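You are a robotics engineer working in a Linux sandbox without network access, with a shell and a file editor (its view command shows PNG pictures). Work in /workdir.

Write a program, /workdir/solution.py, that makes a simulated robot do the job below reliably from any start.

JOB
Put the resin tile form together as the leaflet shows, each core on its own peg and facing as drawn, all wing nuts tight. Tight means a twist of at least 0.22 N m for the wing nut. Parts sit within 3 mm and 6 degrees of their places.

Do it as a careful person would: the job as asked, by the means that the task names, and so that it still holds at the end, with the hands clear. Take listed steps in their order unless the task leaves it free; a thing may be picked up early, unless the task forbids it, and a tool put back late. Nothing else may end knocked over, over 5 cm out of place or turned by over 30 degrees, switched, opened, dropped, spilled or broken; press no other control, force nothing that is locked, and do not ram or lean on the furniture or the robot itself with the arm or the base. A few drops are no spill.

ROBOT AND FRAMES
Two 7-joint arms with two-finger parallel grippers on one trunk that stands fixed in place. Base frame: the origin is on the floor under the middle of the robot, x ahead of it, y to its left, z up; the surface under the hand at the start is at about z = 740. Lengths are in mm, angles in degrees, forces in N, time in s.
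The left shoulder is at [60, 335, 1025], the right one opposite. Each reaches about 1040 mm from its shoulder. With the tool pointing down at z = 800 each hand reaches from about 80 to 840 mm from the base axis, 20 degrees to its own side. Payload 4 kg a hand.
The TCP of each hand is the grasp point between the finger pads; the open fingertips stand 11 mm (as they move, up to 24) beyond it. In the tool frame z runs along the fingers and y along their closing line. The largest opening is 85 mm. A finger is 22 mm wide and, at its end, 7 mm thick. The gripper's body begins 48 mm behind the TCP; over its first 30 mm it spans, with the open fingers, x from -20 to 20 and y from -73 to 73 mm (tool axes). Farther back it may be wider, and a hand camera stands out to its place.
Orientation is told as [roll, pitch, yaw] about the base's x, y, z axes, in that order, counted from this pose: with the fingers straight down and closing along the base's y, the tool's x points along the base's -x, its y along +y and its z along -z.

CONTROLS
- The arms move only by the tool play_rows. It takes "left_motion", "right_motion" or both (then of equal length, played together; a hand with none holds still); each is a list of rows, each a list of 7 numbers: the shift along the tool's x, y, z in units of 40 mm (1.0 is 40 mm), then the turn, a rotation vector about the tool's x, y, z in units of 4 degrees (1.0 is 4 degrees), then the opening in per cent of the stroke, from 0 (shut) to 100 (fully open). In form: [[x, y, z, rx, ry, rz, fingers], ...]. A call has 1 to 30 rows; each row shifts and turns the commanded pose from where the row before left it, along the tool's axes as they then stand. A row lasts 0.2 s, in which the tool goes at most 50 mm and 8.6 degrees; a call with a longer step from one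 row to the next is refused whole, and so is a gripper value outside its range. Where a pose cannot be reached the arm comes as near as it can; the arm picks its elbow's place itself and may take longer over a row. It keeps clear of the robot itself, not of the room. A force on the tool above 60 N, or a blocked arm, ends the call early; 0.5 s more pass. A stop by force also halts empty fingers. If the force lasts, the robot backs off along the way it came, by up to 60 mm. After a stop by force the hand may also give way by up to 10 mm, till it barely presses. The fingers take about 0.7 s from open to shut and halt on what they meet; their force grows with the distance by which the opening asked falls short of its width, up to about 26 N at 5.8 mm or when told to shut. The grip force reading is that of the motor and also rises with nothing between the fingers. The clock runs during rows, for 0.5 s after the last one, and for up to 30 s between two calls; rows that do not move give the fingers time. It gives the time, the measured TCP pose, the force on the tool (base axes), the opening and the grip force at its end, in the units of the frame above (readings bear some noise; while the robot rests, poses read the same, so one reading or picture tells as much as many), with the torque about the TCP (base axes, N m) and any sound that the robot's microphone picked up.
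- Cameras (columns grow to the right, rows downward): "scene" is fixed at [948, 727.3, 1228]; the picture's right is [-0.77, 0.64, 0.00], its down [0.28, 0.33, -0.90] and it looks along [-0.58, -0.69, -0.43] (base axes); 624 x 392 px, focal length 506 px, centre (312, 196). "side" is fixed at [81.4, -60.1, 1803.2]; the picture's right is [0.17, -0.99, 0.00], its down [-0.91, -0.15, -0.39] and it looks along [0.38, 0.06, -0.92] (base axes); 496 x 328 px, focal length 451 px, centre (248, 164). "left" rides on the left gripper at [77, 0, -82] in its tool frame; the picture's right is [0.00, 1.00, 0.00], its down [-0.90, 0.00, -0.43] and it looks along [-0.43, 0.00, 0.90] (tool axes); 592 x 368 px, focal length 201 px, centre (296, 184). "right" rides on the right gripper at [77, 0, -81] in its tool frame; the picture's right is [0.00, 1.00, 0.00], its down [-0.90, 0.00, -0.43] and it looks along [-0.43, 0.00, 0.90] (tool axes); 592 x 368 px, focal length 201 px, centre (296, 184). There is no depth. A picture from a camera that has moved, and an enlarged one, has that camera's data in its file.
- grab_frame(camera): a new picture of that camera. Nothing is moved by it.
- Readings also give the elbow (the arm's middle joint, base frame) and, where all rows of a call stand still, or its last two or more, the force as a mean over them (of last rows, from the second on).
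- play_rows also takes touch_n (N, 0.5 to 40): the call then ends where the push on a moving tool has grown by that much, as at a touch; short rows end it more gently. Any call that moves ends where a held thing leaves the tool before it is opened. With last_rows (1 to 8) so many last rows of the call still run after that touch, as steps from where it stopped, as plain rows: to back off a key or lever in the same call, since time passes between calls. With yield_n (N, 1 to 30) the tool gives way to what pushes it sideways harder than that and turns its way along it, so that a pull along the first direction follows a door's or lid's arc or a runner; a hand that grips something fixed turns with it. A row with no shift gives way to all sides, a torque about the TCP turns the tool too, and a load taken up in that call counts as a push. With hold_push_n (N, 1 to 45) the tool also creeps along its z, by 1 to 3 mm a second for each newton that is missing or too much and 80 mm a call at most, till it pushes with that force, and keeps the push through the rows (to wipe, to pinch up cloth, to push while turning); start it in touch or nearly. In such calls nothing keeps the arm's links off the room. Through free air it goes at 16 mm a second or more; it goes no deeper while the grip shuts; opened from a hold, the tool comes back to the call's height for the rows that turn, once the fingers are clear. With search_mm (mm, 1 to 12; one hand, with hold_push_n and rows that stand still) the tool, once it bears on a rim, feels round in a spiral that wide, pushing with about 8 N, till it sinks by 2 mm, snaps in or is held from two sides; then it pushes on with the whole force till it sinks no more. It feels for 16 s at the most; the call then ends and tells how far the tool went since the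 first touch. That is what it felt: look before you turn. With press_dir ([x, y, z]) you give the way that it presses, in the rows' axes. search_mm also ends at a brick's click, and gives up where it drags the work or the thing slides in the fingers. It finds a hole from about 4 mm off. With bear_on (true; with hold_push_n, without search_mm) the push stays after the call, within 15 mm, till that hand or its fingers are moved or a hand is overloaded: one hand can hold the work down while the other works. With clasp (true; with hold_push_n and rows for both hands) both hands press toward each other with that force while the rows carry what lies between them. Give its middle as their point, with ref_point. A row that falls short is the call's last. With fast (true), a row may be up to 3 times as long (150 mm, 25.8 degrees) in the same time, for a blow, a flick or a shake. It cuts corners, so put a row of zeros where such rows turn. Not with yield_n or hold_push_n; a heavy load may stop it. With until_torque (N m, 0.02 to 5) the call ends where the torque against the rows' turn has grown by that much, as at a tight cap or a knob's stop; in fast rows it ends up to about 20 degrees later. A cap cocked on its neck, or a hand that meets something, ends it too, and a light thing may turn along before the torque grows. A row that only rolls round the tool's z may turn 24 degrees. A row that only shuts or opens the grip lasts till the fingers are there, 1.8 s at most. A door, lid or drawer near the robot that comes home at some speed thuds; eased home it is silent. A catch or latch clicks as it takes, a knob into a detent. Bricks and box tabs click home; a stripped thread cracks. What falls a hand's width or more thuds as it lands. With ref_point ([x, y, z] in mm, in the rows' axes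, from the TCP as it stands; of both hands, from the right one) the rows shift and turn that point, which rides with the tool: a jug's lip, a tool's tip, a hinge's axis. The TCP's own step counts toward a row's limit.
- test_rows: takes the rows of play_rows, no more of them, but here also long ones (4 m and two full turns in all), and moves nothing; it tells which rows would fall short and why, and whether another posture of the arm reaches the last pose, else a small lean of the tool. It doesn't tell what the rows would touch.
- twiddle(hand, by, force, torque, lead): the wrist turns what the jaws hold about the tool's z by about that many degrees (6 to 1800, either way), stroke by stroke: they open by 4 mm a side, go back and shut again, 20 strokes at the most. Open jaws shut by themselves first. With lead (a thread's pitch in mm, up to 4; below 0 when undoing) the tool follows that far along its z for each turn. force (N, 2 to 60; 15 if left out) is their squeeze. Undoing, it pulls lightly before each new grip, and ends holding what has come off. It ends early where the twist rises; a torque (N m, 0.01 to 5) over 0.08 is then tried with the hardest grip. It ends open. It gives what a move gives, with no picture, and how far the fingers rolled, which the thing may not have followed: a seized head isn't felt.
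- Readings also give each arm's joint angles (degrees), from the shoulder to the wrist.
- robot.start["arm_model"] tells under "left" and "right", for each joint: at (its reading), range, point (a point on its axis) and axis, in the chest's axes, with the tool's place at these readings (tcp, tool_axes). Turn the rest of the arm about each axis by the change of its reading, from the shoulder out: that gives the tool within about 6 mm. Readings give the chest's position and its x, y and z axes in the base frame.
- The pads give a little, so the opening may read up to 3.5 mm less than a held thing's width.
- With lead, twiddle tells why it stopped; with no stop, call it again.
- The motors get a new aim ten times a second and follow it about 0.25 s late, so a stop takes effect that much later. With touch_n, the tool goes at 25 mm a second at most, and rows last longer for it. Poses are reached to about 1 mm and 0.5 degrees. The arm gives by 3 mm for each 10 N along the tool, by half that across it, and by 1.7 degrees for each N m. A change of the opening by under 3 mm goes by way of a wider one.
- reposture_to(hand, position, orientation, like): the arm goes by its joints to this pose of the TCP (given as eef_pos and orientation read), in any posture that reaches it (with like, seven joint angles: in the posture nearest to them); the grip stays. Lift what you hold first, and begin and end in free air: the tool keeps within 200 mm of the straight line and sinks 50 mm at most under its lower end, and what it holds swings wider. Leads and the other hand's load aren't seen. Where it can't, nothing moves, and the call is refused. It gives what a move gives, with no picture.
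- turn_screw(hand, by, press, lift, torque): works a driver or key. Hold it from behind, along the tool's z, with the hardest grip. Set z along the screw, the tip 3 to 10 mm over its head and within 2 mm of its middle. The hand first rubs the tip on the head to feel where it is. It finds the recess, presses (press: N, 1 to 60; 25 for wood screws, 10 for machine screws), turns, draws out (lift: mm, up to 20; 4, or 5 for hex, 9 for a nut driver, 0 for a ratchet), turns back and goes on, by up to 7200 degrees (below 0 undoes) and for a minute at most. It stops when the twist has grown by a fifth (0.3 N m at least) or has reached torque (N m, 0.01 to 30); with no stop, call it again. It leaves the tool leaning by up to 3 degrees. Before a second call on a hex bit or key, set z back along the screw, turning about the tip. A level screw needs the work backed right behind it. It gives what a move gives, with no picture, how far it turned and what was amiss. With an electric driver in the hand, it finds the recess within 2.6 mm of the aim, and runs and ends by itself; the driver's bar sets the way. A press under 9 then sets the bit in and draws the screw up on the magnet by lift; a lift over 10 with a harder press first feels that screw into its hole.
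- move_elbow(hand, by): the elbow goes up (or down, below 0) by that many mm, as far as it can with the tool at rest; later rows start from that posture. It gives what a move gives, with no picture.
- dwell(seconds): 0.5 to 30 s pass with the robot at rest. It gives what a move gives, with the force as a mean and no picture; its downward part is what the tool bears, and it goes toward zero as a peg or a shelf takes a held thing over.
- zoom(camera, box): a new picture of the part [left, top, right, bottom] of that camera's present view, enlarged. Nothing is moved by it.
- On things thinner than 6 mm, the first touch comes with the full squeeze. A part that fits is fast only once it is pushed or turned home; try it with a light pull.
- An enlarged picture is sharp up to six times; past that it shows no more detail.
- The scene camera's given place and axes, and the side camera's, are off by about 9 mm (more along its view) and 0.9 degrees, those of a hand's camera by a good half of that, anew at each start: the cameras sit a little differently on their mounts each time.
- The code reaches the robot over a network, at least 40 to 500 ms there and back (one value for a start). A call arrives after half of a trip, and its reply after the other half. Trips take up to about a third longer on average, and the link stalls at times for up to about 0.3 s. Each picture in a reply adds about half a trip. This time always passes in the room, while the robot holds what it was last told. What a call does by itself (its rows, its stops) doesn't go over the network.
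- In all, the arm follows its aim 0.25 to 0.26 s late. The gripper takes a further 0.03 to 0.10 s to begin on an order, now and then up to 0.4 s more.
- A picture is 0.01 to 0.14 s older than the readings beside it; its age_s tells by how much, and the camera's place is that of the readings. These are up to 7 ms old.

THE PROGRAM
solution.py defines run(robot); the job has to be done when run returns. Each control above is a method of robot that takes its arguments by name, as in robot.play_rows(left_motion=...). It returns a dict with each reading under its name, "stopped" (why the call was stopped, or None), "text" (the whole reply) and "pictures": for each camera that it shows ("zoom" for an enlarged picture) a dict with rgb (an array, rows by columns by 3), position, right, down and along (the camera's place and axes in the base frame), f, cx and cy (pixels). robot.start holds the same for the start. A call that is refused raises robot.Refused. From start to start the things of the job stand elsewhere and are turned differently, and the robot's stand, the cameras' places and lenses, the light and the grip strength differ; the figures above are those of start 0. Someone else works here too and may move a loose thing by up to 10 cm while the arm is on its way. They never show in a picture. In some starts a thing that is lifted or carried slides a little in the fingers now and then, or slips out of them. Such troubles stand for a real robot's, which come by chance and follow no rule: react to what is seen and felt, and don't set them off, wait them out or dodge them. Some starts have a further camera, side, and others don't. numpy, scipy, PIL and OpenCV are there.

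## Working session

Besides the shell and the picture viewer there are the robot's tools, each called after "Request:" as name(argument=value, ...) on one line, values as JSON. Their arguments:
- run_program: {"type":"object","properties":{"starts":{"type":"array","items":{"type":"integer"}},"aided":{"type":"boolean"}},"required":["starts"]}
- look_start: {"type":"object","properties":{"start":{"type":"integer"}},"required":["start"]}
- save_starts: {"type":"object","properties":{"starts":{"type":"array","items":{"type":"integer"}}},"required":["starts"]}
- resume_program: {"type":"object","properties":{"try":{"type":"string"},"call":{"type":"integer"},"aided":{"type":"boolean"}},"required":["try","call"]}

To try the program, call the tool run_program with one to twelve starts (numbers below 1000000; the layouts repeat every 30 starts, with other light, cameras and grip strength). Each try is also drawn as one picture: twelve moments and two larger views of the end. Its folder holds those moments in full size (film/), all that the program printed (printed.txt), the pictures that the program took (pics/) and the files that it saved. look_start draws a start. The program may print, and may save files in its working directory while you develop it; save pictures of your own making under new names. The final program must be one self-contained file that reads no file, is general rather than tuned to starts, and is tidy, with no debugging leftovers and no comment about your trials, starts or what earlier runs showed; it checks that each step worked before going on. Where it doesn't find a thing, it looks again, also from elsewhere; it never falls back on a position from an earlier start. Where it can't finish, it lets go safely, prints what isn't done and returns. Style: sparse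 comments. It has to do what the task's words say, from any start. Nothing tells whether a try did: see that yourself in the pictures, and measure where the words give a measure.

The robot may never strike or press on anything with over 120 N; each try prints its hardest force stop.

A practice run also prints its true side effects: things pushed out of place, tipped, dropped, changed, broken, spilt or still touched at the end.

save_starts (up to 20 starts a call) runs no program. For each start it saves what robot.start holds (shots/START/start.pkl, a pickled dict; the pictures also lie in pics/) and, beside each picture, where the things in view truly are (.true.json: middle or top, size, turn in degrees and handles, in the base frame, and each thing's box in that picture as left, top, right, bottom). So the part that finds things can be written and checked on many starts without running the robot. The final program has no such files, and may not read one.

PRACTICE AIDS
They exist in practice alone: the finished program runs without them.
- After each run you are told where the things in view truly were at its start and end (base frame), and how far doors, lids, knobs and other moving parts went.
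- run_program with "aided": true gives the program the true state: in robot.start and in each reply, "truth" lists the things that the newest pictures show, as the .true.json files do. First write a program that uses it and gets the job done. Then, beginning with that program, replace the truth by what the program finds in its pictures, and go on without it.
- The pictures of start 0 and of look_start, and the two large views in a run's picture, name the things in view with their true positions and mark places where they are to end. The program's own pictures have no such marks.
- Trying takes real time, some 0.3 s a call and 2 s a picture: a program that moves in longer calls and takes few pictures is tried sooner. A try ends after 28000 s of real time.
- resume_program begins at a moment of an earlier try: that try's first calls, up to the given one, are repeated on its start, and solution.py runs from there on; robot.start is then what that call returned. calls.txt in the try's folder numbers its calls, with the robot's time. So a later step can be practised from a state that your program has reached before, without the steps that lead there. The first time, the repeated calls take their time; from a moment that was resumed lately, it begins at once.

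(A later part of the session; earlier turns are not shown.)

```bash
cd /workdir; cat src/c_arm.py
```

```text
# ---------------------------------------------------------------- arms

def camera_pose(picture):
    u, _, v = np.linalg.svd(np.array([picture['right'], picture['down'], picture['along']]).T)
    return pose(picture['position'], u @ v)


class Arm:
    def __init__(self, robot, name):
        self.robot, self.name, self.reading = robot, name, robot.start
        self.side = 1 if name == 'left' else -1
        self.aim, self.opening = self.tool, 85.0
        self.held = self.grasp = self.span = None
        model = robot.start['arm_model'][name]
        joints = np.array(model['point']) + robot.start['chest position']
        self.chain = np.array(model['at']), joints, unit(model['axis']), self.tool
        self.ranges = np.transpose(model['range'])
        self.shoulder = joints[1]
        self.upper = np.linalg.norm(joints[3] - joints[1])
        self.fore = np.linalg.norm(joints[5] - joints[3])
        self.hand = np.linalg.norm(np.array(model['tcp']) - model['point'][5])
        self.lens = robot.start['pictures'][name]
        self.mount = inverse(self.tool) @ camera_pose(self.lens)
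        self.mount_error = np.eye(4)
        self.limit = 560
        self.home = pose([380, self.side * 480, 1030], tool_turn(ORIGIN, self.side * 90))

    def read(self, key):
        return np.array(self.reading[f'{self.name}_{key}'], float)

    @property
    def tool(self):
        R = Rotation.from_euler('xyz', self.read('orientation'), degrees=True).as_matrix()
        return pose(self.read('eef_pos'), R @ DOWN)

    @property
    def width(self):
        return float(self.read('grip_width'))

    @property
    def twist(self):
        return self.side * self.read('joint angles')[6]

    @property
    def torque(self):
        return self.read('wrist_torque')[2]

    def links(self, angles):
        """The tool's pose and the joints' places and axes at these joint angles."""
        rest, places, axes, tool = self.chain
        T, lines = np.eye(4), []
        for place, axis, R in zip(places, axes, turn(axes * (angles - rest)[:, None])):
            lines.append((apply(T, place), T[:3, :3] @ axis))
            T = T @ pose(place - R @ place, R)
        return T @ tool, *np.transpose(lines, (1, 0, 2))

    def swivel(self, angles):
        """How far the elbow is swung from its highest place."""
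        _, shoulder, _, elbow, _, wrist, _ = self.links(angles)[1]
        return angle(np.cross(wrist - shoulder, elbow - shoulder), np.cross(wrist - shoulder, Z))

    def forecast(self, poses):
        """The joint angles at each of these poses; the robot moves its joints as little as it can."""
        angles = self.read('joint angles')
        for goal in poses:
            for _ in range(2):
                tool, places, axes = self.links(angles)
                jacobian = np.vstack([np.cross(axes, tool[:3, 3] - places).T / 1000, axes.T])
                miss = np.append(np.degrees(goal[:3, 3] - tool[:3, 3]) / 1000, turn_vector(goal[:3, :3] @ tool[:3, :3].T))
                free = np.ones(7)
                for _ in range(2):
                    J = jacobian * free
                    wanted = angles + J.T @ np.linalg.solve(J @ J.T + 1e-4 * np.eye(6), miss)
                    free = wanted == np.clip(wanted, *self.ranges)
                angles = np.clip(wanted, *self.ranges)
            yield angles

    def at_ease(self, poses, strict):
        """The first of the poses, as long as the elbow stays in the work space.

        If strict, it must also stay up, and the wrist must not flip over.
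        """
        farthest = max(self.limit + 50, self.side * self.read('elbow')[1] + 15)
        widest = max(50, self.swivel(self.read('joint angles')) + 5) if strict else np.inf
        for count, angles in enumerate(self.forecast(poses)):
            if self.side * self.links(angles)[1][3, 1] > farthest or self.swivel(angles) > widest:
                return poses[:count]
            if strict and (angles[5] < 6 or abs(angles[4]) > 130):
                return poses[:0]
        return poses

    def raise_elbow(self, tolerated):
        if self.swivel(self.read('joint angles')) > tolerated:
            before = self.swivel(self.read('joint angles')), self.tool  #dbg
            self.reading = self.robot.move_elbow(hand=self.name, by=350)
            log('raised elbow', self.name, before[0], self.swivel(self.read('joint angles')), apart(before[1], self.tool), apart(self.aim, self.tool), self.reading['stopped'], self.reading['text'][:100], v=2)  #dbg
            self.follow(self.reading['stopped'])

    def posture(self, tools):
        """Wrist place, spare reach, wrist bend, twist and droop at tool poses, with the elbow up and out."""
        x, y, z, p = np.moveaxis(tools[..., :3, :], -1, 0)
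        wrist = p - self.hand * z
        length, e = np.linalg.norm(wrist - self.shoulder, axis=-1), unit(wrist - self.shoulder)
        spare = np.minimum(self.upper + self.fore - length, length - 270)
        d = np.minimum(length, self.upper + self.fore - 0.1)[..., None]
        along = (self.upper ** 2 - self.fore ** 2 + d ** 2) / (2 * d)
        up = unit(Z - e * e[..., 2:])
        up = unit(up - 0.47 * self.side * np.cross(e, up))
        forearm = e * (d - along) - up * np.sqrt(np.maximum(self.upper ** 2 - along ** 2, 0))
        twist = np.degrees(np.arctan2(-(forearm * y).sum(-1), (forearm * x).sum(-1)))
        return wrist, spare, angle(forearm, z), twist, 90 - angle(np.cross(forearm, np.cross(e, up)), z)

    def strain(self, tools):
        """A cost for nearness to the arm's limits; infinite out of reach."""
        wrist, spare, bend, twist, droop = self.posture(tools)
        reached = ((spare > 5) & (bend > 22) & (bend < 113) & (np.abs(twist) < 160) & (droop > -5)
                   & ((wrist[..., 0] > 240) | (wrist[..., 2] > 1010)) & (self.side * wrist[..., 1] > -240)
                   & (self.side * wrist[..., 1] < self.limit) & (self.side * tools[..., 1, 3] < self.limit))
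        excesses = 30 - spare, np.abs(twist) - 135, 40 - bend, bend - 103, 15 - droop
        return np.where(reached, sum(np.maximum(excess, 0) / 15 for excess in excesses), np.inf)

    def reach(self, tools):
        """The strain of getting to tool poses from above."""
        return np.maximum(self.strain(tools), self.strain(shifted(tools, 110 * Z)))

    def route(self, goals, step, spin):
        """Poses from the present aim through the goals, turning the way that keeps the wrist in its range."""
        poses, twist = [self.aim], self.twist
        for goal in goals:
            (lean0, yaw0), (lean1, yaw1) = lean_and_yaw(poses[-1][:3, :3]), lean_and_yaw(goal[:3, :3])
            yaw = wrap(yaw1 - yaw0)
            if apart(poses[-1], goal)[1] > 10:
                wanted = twist - self.posture(goal)[3]
                yaw = wanted + wrap(yaw - wanted)
            twist -= yaw
            start, shift = poses[-1][:3, 3], goal[:3, 3] - poses[-1][:3, 3]
            count = int(max(np.linalg.norm(shift) / step, (abs(yaw) + np.linalg.norm(lean1 - lean0)) / spin)) + 1
            poses += [pose(start + s * shift, tool_turn(lean0 + s * (lean1 - lean0), yaw0 + s * yaw))
                      for s in np.arange(1, count + 1) / count]
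        return np.array(poses)

    def row(self, shift=ORIGIN, spin=ORIGIN):
        return [float(v) for v in (*shift / 40, *spin / 4, min(self.opening / 0.85, 100))]

    def rows(self, poses):
        return [self.row(T[:3, 3], turn_vector(T[:3, :3])) for T in inverse(poses[:-1]) @ poses[1:]]

    def play(self, rows, **options):
        """Returns whether a touch, a twist or a search cut the rows short; any other stop is trouble."""
        for first in range(0, len(rows), 30):
            batch = rows[first:first + 30]
            self.reading = self.robot.play_rows(**{f'{self.name}_motion': batch}, **options)
            for row in np.array(batch):
                self.aim = self.aim @ pose(40 * row[:3], turn(4 * row[3:6]))
            stopped = self.reading['stopped']
            self.follow(stopped or 'hold_push_n' in options)
            if stopped and ('left the tool' in stopped or not {'touch_n', 'until_torque', 'hold_push_n'} & set(options)):
                raise Trouble(stopped)
            if stopped:
                return True
        return False

    def follow(self, cut_short):
        """Keeps the aim in step with the robot's own, which is not told."""
        distance, turned = apart(self.aim, self.tool)
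        if (distance > 7 or turned > 1.2) and not cut_short: log('resync', self.name, P(inverse(self.aim) @ self.tool), v=2)  #dbg
        if turned > 1.2 or 'now the measured one' in self.reading['text']:
            self.aim = self.tool
        elif distance > 7 or cut_short:
            self.aim = pose(self.tool[:3, 3], self.aim[:3, :3])

    def can_follow(self, poses):
        rows = self.rows(poses[np.unique(np.linspace(0, len(poses) - 1, 25).round().astype(int))])
        try:
            text = self.robot.test_rows(**{f'{self.name}_motion': rows})['text']
            self.last = text  #dbg
            if 'every row is in reach' not in text: log('unreachable', P(poses[-1]), np.round(self.posture(poses[-1])[1:]), text[-230:], v=2)  #dbg
            return 'every row is in reach' in text
        except self.robot.Refused:
            return False

    def go(self, *goals, step=30, spin=8, **options):
        return self.play(self.rows(self.route(goals, step, spin)) + [self.row()], **options)

    def take_bearings(self):
        log('bearings', P(inverse(self.aim) @ self.tool), v=2)  #dbg
        self.aim = self.tool

    def feel(self, goal, way, far, near, force):
        """Passes through the poses that lie these distances from the goal; returns whether it touched anything.

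        It takes its bearings between the far and the near ones, as a slow move ends truer than a fast one.
        """
        def through(distances):
            return self.play(self.rows(np.array([self.aim, *shifted(goal, np.outer(distances, way))])), touch_n=force)
        if through(far):
            return True
        self.take_bearings()
        return through(near)

    def withdraw(self, distance):
        self.go(self.aim @ pose(-distance * Z), step=12)

    def lift(self, height):
        """Raises what is held; returns whether it came freely."""
        return not self.go(shifted(self.aim, height * Z), step=5, touch_n=12)

    def feel_for_hole(self):
        self.play([self.row()] * 3, hold_push_n=8, search_mm=3, press_dir=[float(v) for v in -self.tool[2, :3]])

    def spin(self, point, by, step, **options):
        """Turns about the upright line through a point."""
        turns = pose(R=turn(np.outer(np.linspace(0, by, int(abs(by) / step) + 2), Z)))
        return self.play(self.rows(pose(point) @ turns @ pose(-point) @ self.aim), **options)

    def screw(self, by, step, **options):
        """Turns clockwise about the tool's axis and follows a thread down."""
        count = int(by / step) + 1
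        return self.play([self.row(by / count / 360 * THREAD * Z, by / count * Z)] * count, **options)

    def grip(self, opening):
        self.opening = opening
        self.play([self.row()])

    @property
    def load(self):
        """The pose of the held thing."""
        return self.tool @ inverse(self.grasp)

    @property
    def boxes(self):
        return gripper_boxes(max(self.opening, self.width), 1)

    def lowest(self, tools):
        """The height of the lowest point of the gripper and of what it holds."""
        points = [box_corners(*box) for box in self.boxes]
        points += [apply(inverse(self.grasp), self.held.shape.corners)] if self.held else []
        return (tools[..., 2, :3] @ np.vstack(points).T).min(-1) + tools[..., 2, 3]

    def pixels(self, tools, points):
        to_camera = inverse(tools @ self.mount @ self.mount_error)[..., None, :3, :]
        q = (to_camera[..., :3] @ points[..., None])[..., 0] + to_camera[..., 3]
        return q[..., :2] / np.maximum(q[..., 2:], 1) * self.lens['f'] + [self.lens['cx'], self.lens['cy']]

    def framing(self, tools, points):
        """A cost for how small the points show; infinite if they are cut off or lie behind the fingers."""
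        size = np.array(self.lens['rgb'].shape[1::-1])
        finger_row = self.pixels(np.eye(4), np.array([[11.0, 0, 13]]))[0, 1]
        uv = self.pixels(tools, points)
        free = ((uv > 0) & (uv < [size[0], min(finger_row, size[1])])).all((-1, -2))
        span = np.ptp(uv, axis=-2) / size
        return np.where(free, np.log(span.max(-1) / span.min(-1)), np.inf)

    def picture(self, points):
        """An enlarged picture that takes in the points."""
        size = np.array(self.lens['rgb'].shape[1::-1])
        uv = np.clip(self.pixels(self.tool, points), 0, size)
        half = size / 2 * np.clip((np.ptp(uv, axis=0) / size).max(), 1 / 6, 1)
        middle = np.clip((uv.min(0) + uv.max(0)) / 2, half, size - half)
        box = [float(v) for v in (*(middle - half), *(middle + half))]
        return View(self.robot.zoom(camera=self.name, box=box)['pictures']['zoom'], self)

    def pictures(self, shape, T, margin):
        """Pictures of a shape at about this pose, of a long one in two halves."""
        low, high = shape.bounds + [[-margin], [margin]]
        halves = [(low, high)] if shape.radius < 100 else [(low, high * [0.1, 1, 1]), (low * [0.1, 1, 1], high)]
        return [self.picture(apply(T, box_corners(*half))) for half in halves]
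```

```bash
cd /workdir; cat src/e_planner.py
```

```text
# ---------------------------------------------------------------- planning

GAP = 2.5
Plan = collections.namedtuple('Plan', 'cost arm grasp width target choice slant', defaults=(None,) * 5 + (np.eye(4),))
NO_PLAN = Plan(np.inf)


class Obstacles:
    def __init__(self, solids):
        self.frames, self.halves = (np.array(column) for column in zip(*solids))

    @classmethod
    def of(cls, things):
        return cls([(thing.T @ solid.box, solid.half) for thing in things for solid in thing.shape.solids])

    def clearance(self, frames, boxes, cap):
        """For each frame, the least gap between the obstacles and boxes that ride in it."""
        boxes, gaps = np.broadcast_to(boxes, (len(frames), *boxes.shape[-3:])), np.full(len(frames), float(cap))
        for first in range(0, len(frames), 400):
            local = inverse(frames[first:first + 400])[:, None] @ self.frames
            middle, half = boxes[first:first + 400].mean(2), np.ptp(boxes[first:first + 400], axis=2) / 2
            spread = np.einsum('hmij,mj->hmi', np.abs(local[..., :3, :3]), self.halves)
            offset = local[:, :, None, :3, 3] - middle[:, None]
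            rough = (np.abs(offset) - spread[:, :, None] - half[:, None]).max(-1)
            h, m, b = np.nonzero(rough < cap)
            R = local[h, m, :3, :3]
            own = R.transpose(0, 2, 1)
            axes = np.concatenate([own] + [unit(np.cross(axis, own)) for axis in (X, Y, Z)], 1)
            gap = (np.abs(axes @ offset[h, m, b, :, None]) - np.abs(axes) @ half[h, b, :, None]
                   - np.abs(axes @ R) @ self.halves[m, :, None])[..., 0]
            np.minimum.at(gaps, first + h, np.maximum(rough[h, m, b], gap.max(1)))
        return gaps

    def gripper_clearance(self, tools, widths, gap=GAP, cap=3):
        kinds, kind = np.unique(np.broadcast_to(widths, len(tools)), return_inverse=True)
        boxes = np.array([gripper_boxes(width, gap) for width in kinds]).reshape(-1, 9, 2, 3)
        return self.clearance(tools, boxes[kind], cap)

    def room(self, shape, poses):
        """How much free space there is around a shape that lies at these poses."""
        level = pose(poses[:, :3, 3], turn(swing(poses[:, :3, :3] @ poses[0, 2, :3], Z)) @ poses[:, :3, :3])
        sideways = 1 - np.abs(poses[0, 2, :3]).round()
        room = np.zeros(len(poses))
        for margin in (1, 6, 12, 20, 30, 45, 65):
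            box = shape.bounds + np.outer([-1, 1], (margin + 3) * sideways - 3)
            room[self.clearance(level, box[None], 1) > 0] = margin
        return room


@functools.lru_cache
def grasps(shape):
    """Tool poses in the shape's frame, the widths held, and a cost for how insecure each is."""
    found = []
    for pinch in shape.pinches:
        steps = [np.linspace(-h, h, 2 * int(np.ceil(h / 2)) + 1) for h in pinch.half]
        patch = np.array(list(itertools.product(*steps)))
        first = X if abs(pinch.axis @ Z) > 0.9 else Z
        for pitch, side in itertools.product(range(0, 360, 10), (1, -1)):
            z, y = turn(pinch.axis * pitch) @ first, side * pinch.axis
            R = np.column_stack([np.cross(y, z), y, z])
            for aside, depth in itertools.product((0, 4, -4, 8, -8), (2.5, 3.5, 5, 6.5, 8, 10, 12, 16, 21)):
                q = (patch @ R)[:, ::2] - [aside, 0]
                q = q[np.abs(q[:, 0]) < 10.5]
                if not len(q):
                    continue
                tip = q[:, 1].min() + depth
                q = q[q[:, 1] < tip]
                bite = np.minimum(tip - q[:, 1], 11 - np.abs(q[:, 0])).max()
                cost = pinch.penalty + 6 / bite + 3 * (bite < 3) + 4 / np.sqrt(1 + q.var(0).sum()) + abs(aside) / 10
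                for offset in pinch.offsets:
                    p = pinch.middle + offset * X + R @ [aside, 0, tip - fingertip(pinch.width)]
                    found.append((pose(p, R), pinch.width, cost + abs(offset) * shape.radius / 5000))
    poses, widths, costs = (np.array(column) for column in zip(*found))
    body = np.array([gripper_boxes(width)[4:] for width in widths])
    clear = Obstacles.of([Thing(shape, np.eye(4))]).clearance(poses, body, 4) >= 4
    return poses[clear], widths[clear], costs[clear]


def with_twins(shape, poses, *columns):
    twins = pose(R=shape.symmetries[::1 + len(shape.symmetries) // 20])
    return (twins[:, None] @ poses).reshape(-1, 4, 4), *(np.tile(column, len(twins)) for column in columns)


def rests_of(shape):
    """Every rotation at which the shape lies still, one for each upward direction, and how far from right it is."""
    rests = (shape.rests[:, None] @ shape.symmetries).reshape(-1, 3, 3)
    rests = rests[np.unique(rests[:, 2].round(2) + 0.0, axis=0, return_index=True)[1]]
    return rests, angle(rests[:, None, 2], shape.symmetries[:, 2]).min(1)


def nearest_rest(shape, T):
    """The pose turned into the nearest rest, and how far from right that rest is."""
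    rests, wrong = rests_of(shape)
    k = angle(rests[:, 2], T[2, :3]).argmin()
    return pose(T[:3, 3], turn(swing(T[:3, :3] @ rests[k, 2], Z)) @ T[:3, :3]), wrong[k]


def tilt_cost(tools, limit=62):
    tilt = angle(tools[..., :3, 2], -Z)
    return np.where(tilt > limit, np.inf, (tilt / 30) ** 2)


class Planner:
    """Chooses how to take one thing and where to bring it."""

    def __init__(self, thing, others, board, arms, shunned):
        self.thing, self.shape, self.board, self.arms, self.shunned = thing, thing.shape, board, arms, shunned
        self.obstacles = Obstacles.of(others)

    def snugness(self, tools, widths):
        gap = self.obstacles.gripper_clearance(tools, widths)
        cost = np.where(gap < 0.3, np.inf, 0.5 * (3 - gap))
        for tool in self.shunned:
            distance, turned = apart(tools, tool)
            cost += 3 * ((distance < 30) & (turned < 25))
        return cost

    def picks(self, arm, slant):
        """The grasps that can take the thing where it lies, the best first."""
        poses, widths, costs = with_twins(self.shape, *grasps(self.shape))
        tools = self.thing.T @ poses @ slant
        costs = costs + tilt_cost(tools) + arm.reach(tools)
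        open_ = np.flatnonzero(np.isfinite(costs))
        costs[open_] += self.snugness(tools[open_], widths[open_])
        order = np.argsort(costs)[:np.isfinite(costs).sum()]
        return poses[order], widths[order], costs[order]

    def best(self, arm, picks, targets, bound=np.inf):
        """The cheapest pair of a grasp and a target; targets gives poses and their costs for some grasps."""
        plan = Plan(bound)
        for first in range(0, len(picks[0]), 60):
            poses, widths, costs = (column[first:first + 60] for column in picks)
            if costs[0] >= plan.cost:
                break
            places, extra = targets(poses)
            costs = costs[:, None] + extra
            i, k = np.nonzero(costs < plan.cost)
            tools = places[i, k] @ poses[i]
            costs = costs[i, k] + arm.reach(tools)
            order = np.argsort(costs)[:min(800, (costs < plan.cost).sum())]
            if len(order):
                costs = costs[order] + self.snugness(tools[order], widths[i[order]])
                i, k = i[order[costs.argmin()]], k[order[costs.argmin()]]
                if costs.min() < plan.cost:
                    plan = Plan(costs.min(), arm, poses[i], widths[i], places[i, k], k)
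        return plan if plan.arm else NO_PLAN

    def goal_targets(self, goals):
        limit = 9 if self.shape is NUT else 36

        def targets(poses):
            places = np.broadcast_to(goals, (len(poses), *goals.shape))
            return places, 2 * tilt_cost(places @ poses[:, None], limit)
        return targets

    def spots(self):
        """Free places on the mat that both hands reach: poses without their height, and costs."""
        grid = np.array(list(itertools.product(range(-140, 120, 20), range(-260, 261, 20), [MAT])), float)
        points = apply(self.board, grid)
        hovering = pose(points[:, None] + 30 * Z, tool_turn(ORIGIN, np.arange(0, 360, 45)))
        reach = sum(np.minimum(arm.strain(hovering).min(1), 3) for arm in self.arms)
        found = []
        for yaw in range(0, 360, 30):
            R = self.board[:3, :3] @ turn(yaw * Z)
            poses = pose(points - self.shape.bounds[0, 2] * Z, R)
            footprint = grid[:, None] + self.shape.corners @ turn(yaw * Z).T
            on_mat = ((footprint[..., :2] > BOARD.bounds[0, :2] + 20) & (footprint[..., :2] < BOARD.bounds[1, :2] - 20))
            room = self.obstacles.room(self.shape, poses) * on_mat.all((1, 2))
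            remote = np.abs(grid[:, 1]) / 300 + np.maximum(-110 - grid[:, 0], 0) / 40
            costs = np.where(room < 12, np.inf, reach + 40 / np.maximum(room, 1) + remote)
            for _ in range(3):
                k = costs.argmin()
                found.append((pose(points[k], R), costs[k]))
                costs[np.linalg.norm(points - points[k], axis=1) < 90] = np.inf
        return [np.array(column) for column in zip(*found)]

    def righting(self, places):
        """The cost of gripping the thing at these places aslant from its top end, as it takes to stand it up."""
        top = unit(places[..., :3, 2] * [1, 1, 0] + 1e-3 * X)
        z, y = -unit(Z + 1.1 * top), np.cross(Z, top)
        tools = pose(places[..., :3, 3] - 35 * z, np.stack([np.cross(y, z), y, z], -1)).reshape(-1, 4, 4)
        costs = np.min([arm.reach(tools @ pose(R=R)) for arm in self.arms for R in spins(Z, 2)], 0)
        return np.minimum(costs + self.snugness(tools, 40), 10).reshape(places.shape[:-2])

    def rest_targets(self, righting=True):
        """Targets on the mat; those that leave the thing nearer to the right way up cost less."""
        spots, spot_costs = self.spots
        rests, wrong = rests_of(self.shape)
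        later = spot_costs + self.righting(spots @ pose(10 * Z, rests[:, None])) * (wrong[:, None] > 10)
        ways = np.array(list(itertools.product((0, 0.5, 1), (0.5, 4, 10))))
        leans, drops = ways[:, 0] * self.shape.topples, ways[:, 1]

        def targets(poses):
            axes = np.einsum('rij,nj->nri', rests, poses[:, :3, 2])
            tilts = angle(axes, -Z)
            ranks = wrong * righting + tilts / 3 + 1000 * (tilts > 60 + self.shape.topples)
            r = ranks.argmin(1)
            back = unit(np.cross(axes[np.arange(len(r)), r], -Z))
            R = turn(back[:, None] * leans[:, None]) @ rests[r, None]
            places = pose((drops - (R[..., 2, :] @ self.shape.corners.T).min(-1))[..., None] * Z, R)
            costs = (wrong[r, None] * (3 + self.thing.moves) / 18 + tilt_cost(places @ poses[:, None])
                     + 1.5 * ways[:, 0] ** 2 + drops * (1 / 3 + leans / 100))
            return ((spots[:, None] @ places[:, None]).reshape(len(r), -1, 4, 4),
                    (later[r, :, None] + costs[:, None]).reshape(len(r), -1))
        return targets

    def onward(self, arm, targets):
        """The best target for the thing as the arm holds it now."""
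        return self.best(arm, (arm.grasp[None], np.array([arm.span]), np.zeros(1)), targets)

    def plan(self, goals):
        """Straight to a goal if that goes well, else to a better place on the mat.

        Where the fingers cannot be set square to the thing they are slanted; it comes square as they shut.
        """
        detour = 4 + 3 * self.thing.moves
        for roll in (0, 8, -8, 16, -16):
            slant = pose(20 * Z, turn(roll * X)) @ pose(-20 * Z)
            picks = {arm: self.picks(arm, slant) for arm in self.arms}
            plan = min((self.best(arm, picks[arm], self.goal_targets(goals)) for arm in self.arms), key=lambda p: p.cost)
            if plan.cost > 4 + detour and any(len(costs) for _, _, costs in picks.values()):
                targets = self.rest_targets()
                relay = min((self.best(arm, picks[arm], targets, plan.cost - detour) for arm in self.arms), key=lambda p: p.cost)
                plan = relay._replace(choice=None) if relay.arm else plan
            if plan.arm:
                return plan._replace(slant=slant)
        return NO_PLAN

    def meetings(self, giver, taker):
        """Poses for the giving hand, each with the other hand's grasp; the best first."""
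        poses, widths, costs = grasps(self.shape)
        upright = np.isfinite(tilt_cost(poses, 35))
        poses, widths, costs = with_twins(self.shape, poses[upright], widths[upright], (costs + tilt_cost(poses))[upright])
        hand = Obstacles([(giver.grasp @ pose(box.mean(0)), np.ptp(box, axis=0) / 2) for box in giver.boxes])
        gaps = hand.gripper_clearance(poses, widths, 8, 25)
        costs = np.where(gaps < 8, np.inf, costs + (25 - gaps) / 8)
        k = np.argsort(costs)[:12]
        leans = np.array([lean * heading(way) for lean in (25, 45, 60) for way in range(0, 360, 30)])
        turns = tool_turn(leans[:, None], np.arange(0, 360, 15)).reshape(-1, 3, 3) @ giver.grasp[:3, :3].T
        places = pose(np.array([[[430, 0, 980]], [[500, 0, 960]]]), turns).reshape(-1, 4, 4)
        costs = costs[k]
        for arm, tools in ((giver, places[:, None] @ giver.grasp), (taker, places[:, None] @ poses[k])):
            costs = costs + arm.strain(tools) + tilt_cost(tools, 70) + 6 * (1 + arm.side * tools[..., 1, 2])
        for tool in self.shunned:
            costs += 3 * (apart(places @ giver.grasp, tool)[1] < 25)[:, None]
        for i in np.argsort(costs.min(1))[:20]:
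            j = k[costs[i].argmin()]
            if costs[i].min() < np.inf and self.obstacles.gripper_clearance((places[i] @ poses[j])[None], 85, cap=30)[0] >= 30:
                yield places[i] @ giver.grasp, Plan(costs[i].min(), taker, poses[j], widths[j])

    def slide(self):
        """Where to press on the thing, and by what to slide it."""
        T, box, plan = self.thing.T, self.shape.bounds[None], NO_PLAN
        shifts = np.array([length * heading(way) for length in (12, 30, 60, 110) for way in range(0, 360, 10)])
        start = self.obstacles.clearance(shifted(T, 2 * Z)[None], box, 1)[0]
        least = np.min([self.obstacles.clearance(shifted(T, part * shifts + 2 * Z), box, 1) for part in (0.15, 0.4, 0.7, 1)], 0)
        room = self.obstacles.room(self.shape, shifted(nearest_rest(self.shape, T)[0], shifts + Z))
        ends = self.thing.centre + shifts
        far = np.min([np.linalg.norm((ends - arm.shoulder)[:, :2], axis=1) for arm in self.arms], 0)
        x, y, _ = apply(inverse(self.board), ends).T
        costs = (60 / (room + 2) + np.maximum(far - 680, 0) / 20 + np.linalg.norm(shifts, axis=1) / 60 + np.abs(y) / 200
                 + 100 * (least < min(start, 0) - 0.5) + 100 * (x < min(BOARD.bounds[0, 0], x.mean() - 1)))
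        shift = shifts[costs.argmin()]
        top = np.append(self.thing.centre[:2], self.thing.corners[:, 2].max())
        leans = np.array([ORIGIN] + [lean * heading(way) for lean in (15, 30) for way in range(0, 360, 45)])
        tools = (pose(top, tool_turn(leans[:, None], np.arange(0, 360, 15))) @ pose(-fingertip(0) * Z)).reshape(-1, 4, 4)
        tools = shifted(tools, np.outer(11 * np.abs(tools[:, 2, 0]) + 7.5 * np.abs(tools[:, 2, 1]), Z))
        gaps = np.minimum(*(self.obstacles.gripper_clearance(shifted(tools, by), 0, 0, 6) for by in (-2 * Z, shift)))
        for arm in self.arms:
            costs = arm.reach(tools) + arm.reach(shifted(tools, shift)) + 4 * tilt_cost(tools) + (6 - gaps) / 2
            if costs.min() < plan.cost:
                plan = Plan(costs.min(), arm, inverse(T) @ tools[costs.argmin()])
        return plan, shift
```

```bash
cd /workdir; cat src/f_bench.py
```

```text
# ---------------------------------------------------------------- the bench

PARTS = {LINER: 1, WALL: 2, **dict.fromkeys(CORES, 1), BAR: 2, DIVIDER: 5, NUT: 4}
SURE, LIKELY = 0.45, 0.33


def within(centre, radius):
    return lambda points, margin=0: np.linalg.norm((points - centre)[..., :2], axis=-1) < radius + margin


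class Bench:
    """Knows where the things on the table are, and moves the hands among them to look."""

    def __init__(self, robot):
        self.arms = [Arm(robot, 'left'), Arm(robot, 'right')]
        self.table = Thing(TABLETOP, pose((740 - TABLE) * Z))
        self.things, self.placed, self.ghosts = [self.table], [], []
        self.plate = self.board = None
        self.safe_height = 1010

    def others(self, *things):
        return [thing for thing in self.things if thing not in things]

    def loose(self, shape):
        return [thing for thing in self.others(*self.placed) if thing.shape is shape]

    def raised(self, arm, tools, extra=0):
        """The poses lifted above what lies on the table; a held part stays low unless it is near the form."""
        height = self.safe_height + extra
        if arm.held:
            radius, places = arm.held.shape.radius, (inverse(self.plate.T) @ tools @ inverse(arm.grasp))[..., :2, 3]
            height += 0.2 * radius - np.clip((np.abs(places) - [65, 150]).max(-1) - radius, 0, 40)
        return shifted(tools, np.maximum(height - arm.lowest(tools), 0)[..., None] * Z)

    def gaps(self, arm, tools):
        obstacles = Obstacles.of(self.others(arm.held))
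        gaps = obstacles.clearance(tools, arm.boxes, 15)
        if arm.held:
            gaps = np.minimum(gaps, obstacles.clearance(tools @ inverse(arm.grasp), arm.held.shape.bounds[None], 15))
        return gaps

    def lane(self, start, goal):
        """Places beside the form, so that a part is carried over it no further than need be."""
        (x0, y0, _), (x1, y1, _) = apply(inverse(self.plate.T), [start, goal])
        line = np.linspace([x0, y0], [x1, y1], 30)
        over = (np.abs(line) < [75, 160]).all(1)
        if over[0] or over.mean() * np.hypot(x1 - x0, y1 - y0) < 100:
            return []
        x = 105 if x0 > 60 and abs(y0) < 200 else -115
        return apply(self.plate.T, [[x, np.clip(y, -180, 180), 0] for y in (y0, y1)])

    def ways(self, arm, goal):
        """Rows of poses that lead to the goal above all that lies on the table."""
        middle = (arm.aim[:3, 3] + goal[:3, 3]) / 2
        turns = [tool_turn(ORIGIN, lean_and_yaw(tool[:3, :3])[1]) for tool in (arm.aim, goal)]
        detours = [[]] + [[pose([x, middle[1], self.safe_height + 110], R) for R in turns] for x in (middle[0], 480)]
        lane = self.lane(arm.load[:3, 3], (goal @ inverse(arm.grasp))[:3, 3]) if arm.held else []
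        if len(lane):
            detours.insert(0, [self.raised(arm, pose(point, R)) for point, R in zip(lane, turns)])
        for detour, extra in itertools.product(detours, (0, 40, 90)):
            start, end = self.raised(arm, arm.aim, extra), self.raised(arm, goal, extra)
            poses = arm.route([start, start, *detour, end, end, goal], *((25, 8) if arm.held else (50, 14)))
            across = slice(apart(poses, start)[0].argmin(), len(poses) - apart(poses[::-1], end)[0].argmin())
            poses[across][1:] = self.raised(arm, poses[across][1:], extra)
            gaps = self.gaps(arm, poses[across])
            if gaps.min() > (12 if arm.held and not extra else max(min(gaps[0], gaps[-1]) - 3, 0)):
                yield poses

    def travel(self, arm, goal):
        if not self.try_travel(arm, goal):
            raise Trouble(f'the {arm.name} hand finds no way')

    def try_travel(self, arm, goal):
        """Goes to the goal, in stages if the elbow has to be raised on the way; returns whether it got there."""
        for other in self.arms:
            if other is not arm and not other.held and goal is not arm.home:
                self.park(other)
        for stage in range(4):
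            arm.raise_elbow(15 if stage else 35)
            chosen, whole, refusals = [], False, 0
            for way in self.ways(arm, goal):
                part = arm.at_ease(way, stage < 3)
                if len(part) == len(way) or len(part) > 4 > len(chosen):
                    if arm.can_follow(part):
                        chosen, whole = part, len(part) == len(way)
                    else:
                        refusals += 1
                if whole or refusals > 3:
                    break
            log('travel', arm.name, P(goal), len(chosen), stage, whole, refusals, v=2 if whole else 1)  #dbg
            if len(chosen):
                foreseen = list(arm.forecast(chosen))[-1]  #dbg
                arm.play(arm.rows(chosen) + [arm.row()], fast=not arm.held)
                log('elbow', arm.read('elbow').round(), arm.read('joint angles').round(), np.round(arm.posture(goal)[1:]), 'off', np.abs(foreseen - arm.read('joint angles')).max(), v=3)  #dbg
            if whole or (refusals > 3 and arm.swivel(arm.read('joint angles')) < 15):
                return whole
        return False

    def park(self, arm):
        if apart(arm.aim, arm.home)[0] > 20:
            self.travel(arm, arm.home)

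    def viewpoints(self, arm, points, direction, distance, leans, yaws):
        middle = (points.min(0) + points.max(0)) / 2
        out = unit((middle - arm.shoulder) * [1, 1, 0])
        leans = np.array(leans) @ [np.cross(out, Z), out]
        R = tool_turn(leans[:, None], arm.side * np.array(yaws))[:, :, None, None]
        sights = unit(unit(direction) + [ORIGIN, X / 4, -X / 4, Y / 4, -Y / 4, out / 2, -Z])
        ranges = np.array([1, 1.2, 1.45, 1.8])
        tools = pose(middle - distance * ranges[:, None] * sights[:, None] - R @ arm.mount[:3, 3], R)
        costs = (np.linalg.norm(leans, axis=1)[:, None, None, None] / 25 + angle(sights, direction)[:, None] / 7
                 + 6 * np.log(ranges) + 3 * arm.framing(tools, points) + arm.strain(tools)
                 + np.abs(arm.posture(tools)[3] - arm.twist) / 90 + 2 * (apart(arm.aim, arm.home)[0] < 20))
        costs[arm.lowest(tools) < self.safe_height] = np.inf
        order = np.argsort(costs, axis=None)[:min(300, np.isfinite(costs).sum())]
        tools, costs = tools.reshape(-1, 4, 4)[order], costs.ravel()[order]
        return [(cost, arm, tool) for cost, tool, gap in zip(costs, tools, self.gaps(arm, tools)) if gap >= 15]

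    def look(self, points, direction, distance, arms=None, leans=None, yaws=range(0, 360, 15)):
        """Brings a hand's camera to where it sees the points along about this direction; returns that arm."""
        leans = leans or list(itertools.product((-15, 0, 20, 40), (-20, 0, 20)))
        options = [option for arm in arms or self.arms
                   for option in self.viewpoints(arm, points, direction, distance, leans, yaws)]
        for _, arm, tool in sorted(options, key=lambda option: option[0])[:60:6]:
            if self.try_travel(arm, tool):
                return arm
        log('no view', points.mean(0), len(options))  #dbg
        return None

    def views(self, points, *how, **options):
        arm = self.look(points, *how, **options)
        return [arm.picture(points)] if arm else []

    def find_plate(self):
        level = self.table.centre[2]
        for x, y, arm in itertools.product((575, 475, 675), (0, 150, -150), self.arms):
            views = self.views(box_corners((x - 175, y - 250, level), (x + 175, y + 250, level)), 0.2 * X - Z, 380, [arm])
            for found in search(PLATE, views, within(np.array([x, y, 0]), 300), [level + MAT], effort=2)[:1]:
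                log('plate', P(found.T), found.score, pic=(views, [found]))  #dbg
                if found.score > 0.68:
                    return found
        raise Trouble('the base plate is nowhere to be seen')

    def find_leaflet(self):
        """Returns the leaflet and where its plan puts the cores."""
        points = apply(self.board.T, box_corners((190, -260, TABLE), (400, 260, 130)))
        for aside, arm in itertools.product((0, 0.3, -0.3), self.arms):
            for view in self.views(points, [0.75, aside, -1], 480, [arm]):
                leaflet = fit_leaflet(view, self.board.T)
                close = arm.picture(apply(leaflet.T, PLAN + box_corners((-90, -55, 0), (90, 55, 0))))
                leaflet = fit(LEAFLET, leaflet.T, [view, close], (), (1.5,), 10 * LEVEL)
                log('leaflet', P(leaflet.T), leaflet.score, pic=([view, close], [leaflet]))  #dbg
                goals = read_plan(close, leaflet.T)
                if len(goals) == len(CORES):
                    return leaflet, goals
        raise Trouble('the leaflet cannot be read')

    def calibrate(self):
        points, sightings = apply(self.plate.T, box_corners((-75, -150, 0), (75, 150, 0))), []
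        for arm in self.arms:
            out = unit((self.plate.centre - arm.shoulder) * [1, 1, 0])
            for lean, roll, yaw, ahead, aside in ((0, 0, 0, 0.1, 0), (15, -20, 30, 0.4, -0.3), (25, 20, 90, 0.4, 0.3),
                                                  (5, -20, 170, 0.1, -0.3), (30, 0, 200, 0.3, 0)):
                for view in self.views(points, ahead * out + aside * np.cross(Z, out) - Z, 260, [arm],
                                       [(lean, roll), (lean + 15, roll)], range(yaw - 45, yaw + 46, 15)):
                    found = search(PLATE, [view], within(self.plate.centre, 25), [self.plate.centre[2] + MAT], count=3)
                    sightings += [(view, plate.T) for plate in found[:1] if plate.score > 0.6
                                  and apart(plate.T, self.plate.T)[1] < 8]
        if min(sum(view.arm is arm for view, _ in sightings) for arm in self.arms) < 3:
            raise Trouble('the base plate is not seen well enough')
        self.plate.T = calibrate(sightings, self.arms)
        log('calibrated', len(sightings), P(self.plate.T), [P(arm.mount_error) for arm in self.arms])  #dbg
        log('resid', np.std([fit(PLATE, self.plate.T, [v]).centre - self.plate.centre for v, _ in sightings], 0))  #dbg

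    def set_up(self):
        """Finds all that is needed; returns where the leaflet puts the cores."""
        self.plate = self.find_plate()
        self.board = Thing(BOARD, self.plate.T @ pose(R=turn(180 * Z * (self.plate.T[0, 0] < 0))))
        self.things += [self.plate, self.board]
        for arm in self.arms:
            arm.limit = arm.side * self.board.centre[1] + 650
        leaflet, goals = self.find_leaflet()
        self.things.append(leaflet)
        self.safe_height = self.plate.centre[2] + 80
        rough = self.plate.T
        self.calibrate()
        leaflet.T, self.board.T = (self.plate.T @ inverse(rough) @ thing.T for thing in (leaflet, self.board))
        self.table.T = self.board.T
        self.safe_height = self.plate.centre[2] + 75
        views = self.scan(0)
        self.board.T = self.table.T = fit(BOARD, self.board.T, views, [self.plate], (4, 2, 1), FLAT).T
        leaflet.T = fit(LEAFLET, leaflet.T, views, (), (4, 2, 1), LEVEL).T
        log('board', P(self.board.T), P(leaflet.T))  #dbg
        for shape in PARTS:
            self.discover(shape, views, LIKELY)
        return goals

    def scan(self, slant):
        """Overlapping views of the whole work space."""
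        views = []
        for y in range(520, -521, -130):
            for x in (90, -90)[::1 if y % 260 else -1]:
                points = apply(self.board.T, box_corners((x - 150, y - 140, MAT), (x + 150, y + 140, MAT)))
                views += self.views(points, [0.1 - x / 600, slant, -1], 330, [self.arms[int(points[:, 1].mean() < 0)]])
        keep('scan', views, self)  #dbg
        return views

    def on_table(self, points, margin=0):
        x, y, z = np.moveaxis(apply(inverse(self.board.T), points), -1, 0)
        return (x > TABLE_FRONT - margin) & (x < 280 + margin) & (np.abs(y) < 640) & (z > TABLE - 2) & (z < 80)

    def floors(self, centre=None):
        """The heights at which things may lie, the parts in the form included if it is near."""
        near = centre is not None and np.linalg.norm(centre - self.plate.centre) < 220
        tops = {round(thing.corners[:, 2].max() - self.plate.centre[2]) for thing in self.placed if thing.shape is not NUT}
        return self.plate.centre[2] + np.array([TABLE, MAT, -8] + [0, *tops] * bool(near))

    def plausible(self, found, views, others):
        """Whether a pose lies on something and in nothing, and enough of it would show."""
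        shape, places = found.shape, apply(inverse(self.board.T), found.corners)
        on_mat = (np.abs(places - BOARD.bounds.mean(0)) < np.ptp(BOARD.bounds, axis=0) / 2 - 4)[:, :2].all(1)
        inner = apply(found.T, np.vstack([shape.inside, shape.inside.mean(0)]))
        depth = min(solid.depth(apply(inverse(other.T), inner)).min() for other in others for solid in other.shape.solids)
        twins = apply(inverse(found.T), [other.centre for other in others if other.shape is shape] or np.empty((0, 3)))
        shown, whole = (sum(view.match(edges, found.T[None]).weight.sum() for view, edges in in_sight(shape, found.T, views, by))
                        for by in (others, ()))
        log('plausible', depth, (places[:, 2] - np.where(on_mat, MAT, TABLE)).min(), shown / max(whole, 1), v=9)  #dbg
        return (depth > -5 and (places[:, 2] > np.where(on_mat, MAT, TABLE) - 7).all() and shown > 0.3 * whole
                and not (np.abs(twins) < shape.bounds[1] + 2).all(1).any()
                and self.on_table(found.centre) and supported(shape, found.T[None], others)[0])

    def missing(self, shape):
        return PARTS[shape] - sum(thing.shape is shape for thing in self.things)

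    def discover(self, shape, views, least):
        """Adds the missing parts of a shape that the views show."""
        missing = None
        while self.missing(shape) not in (0, missing):
            missing = self.missing(shape)
            candidates = search(shape, views, self.on_table, self.floors(), self.things, 2 * missing + 4, 0.5, 10)
            for found in sorted(candidates, key=lambda found: -found.evidence * found.score ** 2):
                haunted = any(ghost.shape is shape and apart(ghost.T, found.T)[0] < 15 for ghost in self.ghosts)
                log('candidate', shape.name, P(found.T), found.score, found.evidence, v=2)  #dbg
                if self.missing(shape) and found.score > least + 0.2 * haunted and self.plausible(found, views, self.things):
                    self.things.append(found)
                    log('found', shape.name, P(found.T), found.score, found.evidence)  #dbg

    def close_views(self, thing, spread):
        """Views from two sides of where the thing may be."""
        shape = thing.shape
        axis = turn(random.uniform(-30, 30) * Z) @ (0.45 * Y)
        if shape in CORES and abs(thing.T[2, 2]) < 0.7:
            axis = 0.9 * unit(thing.T[:3, 2] * [1, 1, 0])
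        elif shape.radius > 30:
            axis = 0.45 * unit(np.cross(Z, thing.T[:3, 0]) + 0.01 * Y)
        points = apply(thing.T, box_corners(*(shape.bounds + [[-spread], [spread]])))
        if spread > 50:
            half = np.array([1, 1, 0]) * (spread + min(shape.radius, 60)) + 20 * Z
            points, axis = box_corners(thing.centre - half, thing.centre + half), 0.3 * unit(axis)
        views = []
        for sense in (1, -1):
            arm = self.look(points, sense * axis - Z, 175 + 0.4 * np.ptp(points, axis=0).max())
            if arm:
                views += [arm.picture(points)] if spread > 50 else arm.pictures(shape, thing.T, spread)
        return views

    def settled(self, found, views, others):
        """The pose put flat on a floor, if the views bear that out."""
        T = nearest_rest(found.shape, found.T)[0]
        drops = self.floors(found.centre) + 0.3 - apply(T, found.shape.corners)[:, 2].min()
        flats = [fit(found.shape, shifted(T, drop * Z), views, others, (1 + abs(drop) / 3, 1), FLAT)
                 for drop in drops if abs(drop) < 10 and apart(T, found.T)[1] < 9]
        log('settle', apart(T, found.T)[1], found.score, [flat.score for flat in flats], v=2)  #dbg
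        best = max([found, *flats], key=lambda one: one.score * (0.9 if one is found else 1))
        return Thing(found.shape, best.T, max(best.score, found.score), best.evidence)

    def on_studs(self, centre, views):
        """The likeliest poses of a nut on a stud near this point."""
        seats = apply(self.plate.T, [(x, y, NUT_SEAT + up) for x, y in STUDS for up in range(0, 15, 2)])
        poses = pose(seats[within(centre, 30)(seats), None], spins(Z, 36)[:18]).reshape(-1, 4, 4)
        return likeliest(NUT, poses, [(view, NUT.sketch) for view in views], 1.5, 3) if len(poses) else []

    def locate(self, thing, spread):
        """Looks for the thing about where it should be; returns whether it is there."""
        shape, others, views = thing.shape, self.others(thing), self.close_views(thing, spread)
        least, found = LIKELY if spread > 50 else SURE, []
        for effort in (1, 3) if views else ():
            found += search(shape, views, within(thing.centre, 2.2 * spread), self.floors(thing.centre), others, 4,
                            effort * (1 + spread / 100))
            starts = [thing.T] + [one.T @ pose(R=FLIPS[1]) for one in found[:1]]
            starts += list(self.on_studs(thing.centre, views)) if shape is NUT else []
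            found += [fit(shape, T, views, others, (1,)) for T in starts]
            found = sorted((one for one in found if self.plausible(one, views, others)), key=lambda one: -one.evidence)
            found[:1] = [self.settled(one, views, others) for one in found[:1]]
            log('locate', shape.name, spread, [f'{f.score:.2f}/{f.evidence:.0f}' for f in found], v=2)  #dbg
            if found and found[0].score > least + 0.15:
                break
        best = found[0] if found else Thing(shape, thing.T)
        if thing.handled and np.linalg.norm(best.centre - thing.centre) < 6:
            least = LIKELY
        if best.score > least:
            before = thing.T  #dbg
            thing.adopt(best)
            thing.views = views
            log('located', shape.name, P(thing.T), thing.score, 'moved', apart(before, thing.T), truth(thing), pic=(views, [thing], others))  #dbg
        else:  #dbg
            log('NOT located', shape.name, spread, best.score, pic=(views, [best], others))  #dbg
        return best.score > least

    def inspect(self, thing):
        before = thing.T
        if not self.locate(thing, 14) and not (self.locate(thing, 115) and self.locate(thing, 14)):
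            self.things.remove(thing)
            self.ghosts.append(thing)
            raise Trouble(f'a {thing.shape.name} is not where it was')
        distance, turned = thing.offset(before)
        if distance > 12 or turned > 25:
            self.locate(thing, 14)

    def measure_form(self, *parts):
        """Measures again where the plate lies, which is loose in its frame, and these parts on it."""
        points = apply(self.plate.T, box_corners((-65, -145, 0), (65, 145, 45)))
        views = [view for sense in (1, -1) for view in self.views(points, [0.15, 0.4 * sense, -1], 270)]
        plate = fit(PLATE, self.plate.T, views, self.others(self.plate), (1.5, 1), FLAT)
        log('form', P(inverse(self.plate.T) @ plate.T), plate.score, pic=(views, [plate], self.others(self.plate)))  #dbg
        if plate.score > SURE:
            for thing in self.placed:
                thing.T = plate.T @ inverse(self.plate.T) @ thing.T
            self.plate.T = plate.T
        for thing in parts:
            thing.adopt(fit(thing.shape, thing.T, views, self.others(thing), (1,), FLAT))
            log(' part', thing.shape.name, P(inverse(self.plate.T) @ thing.T), thing.score)  #dbg
```

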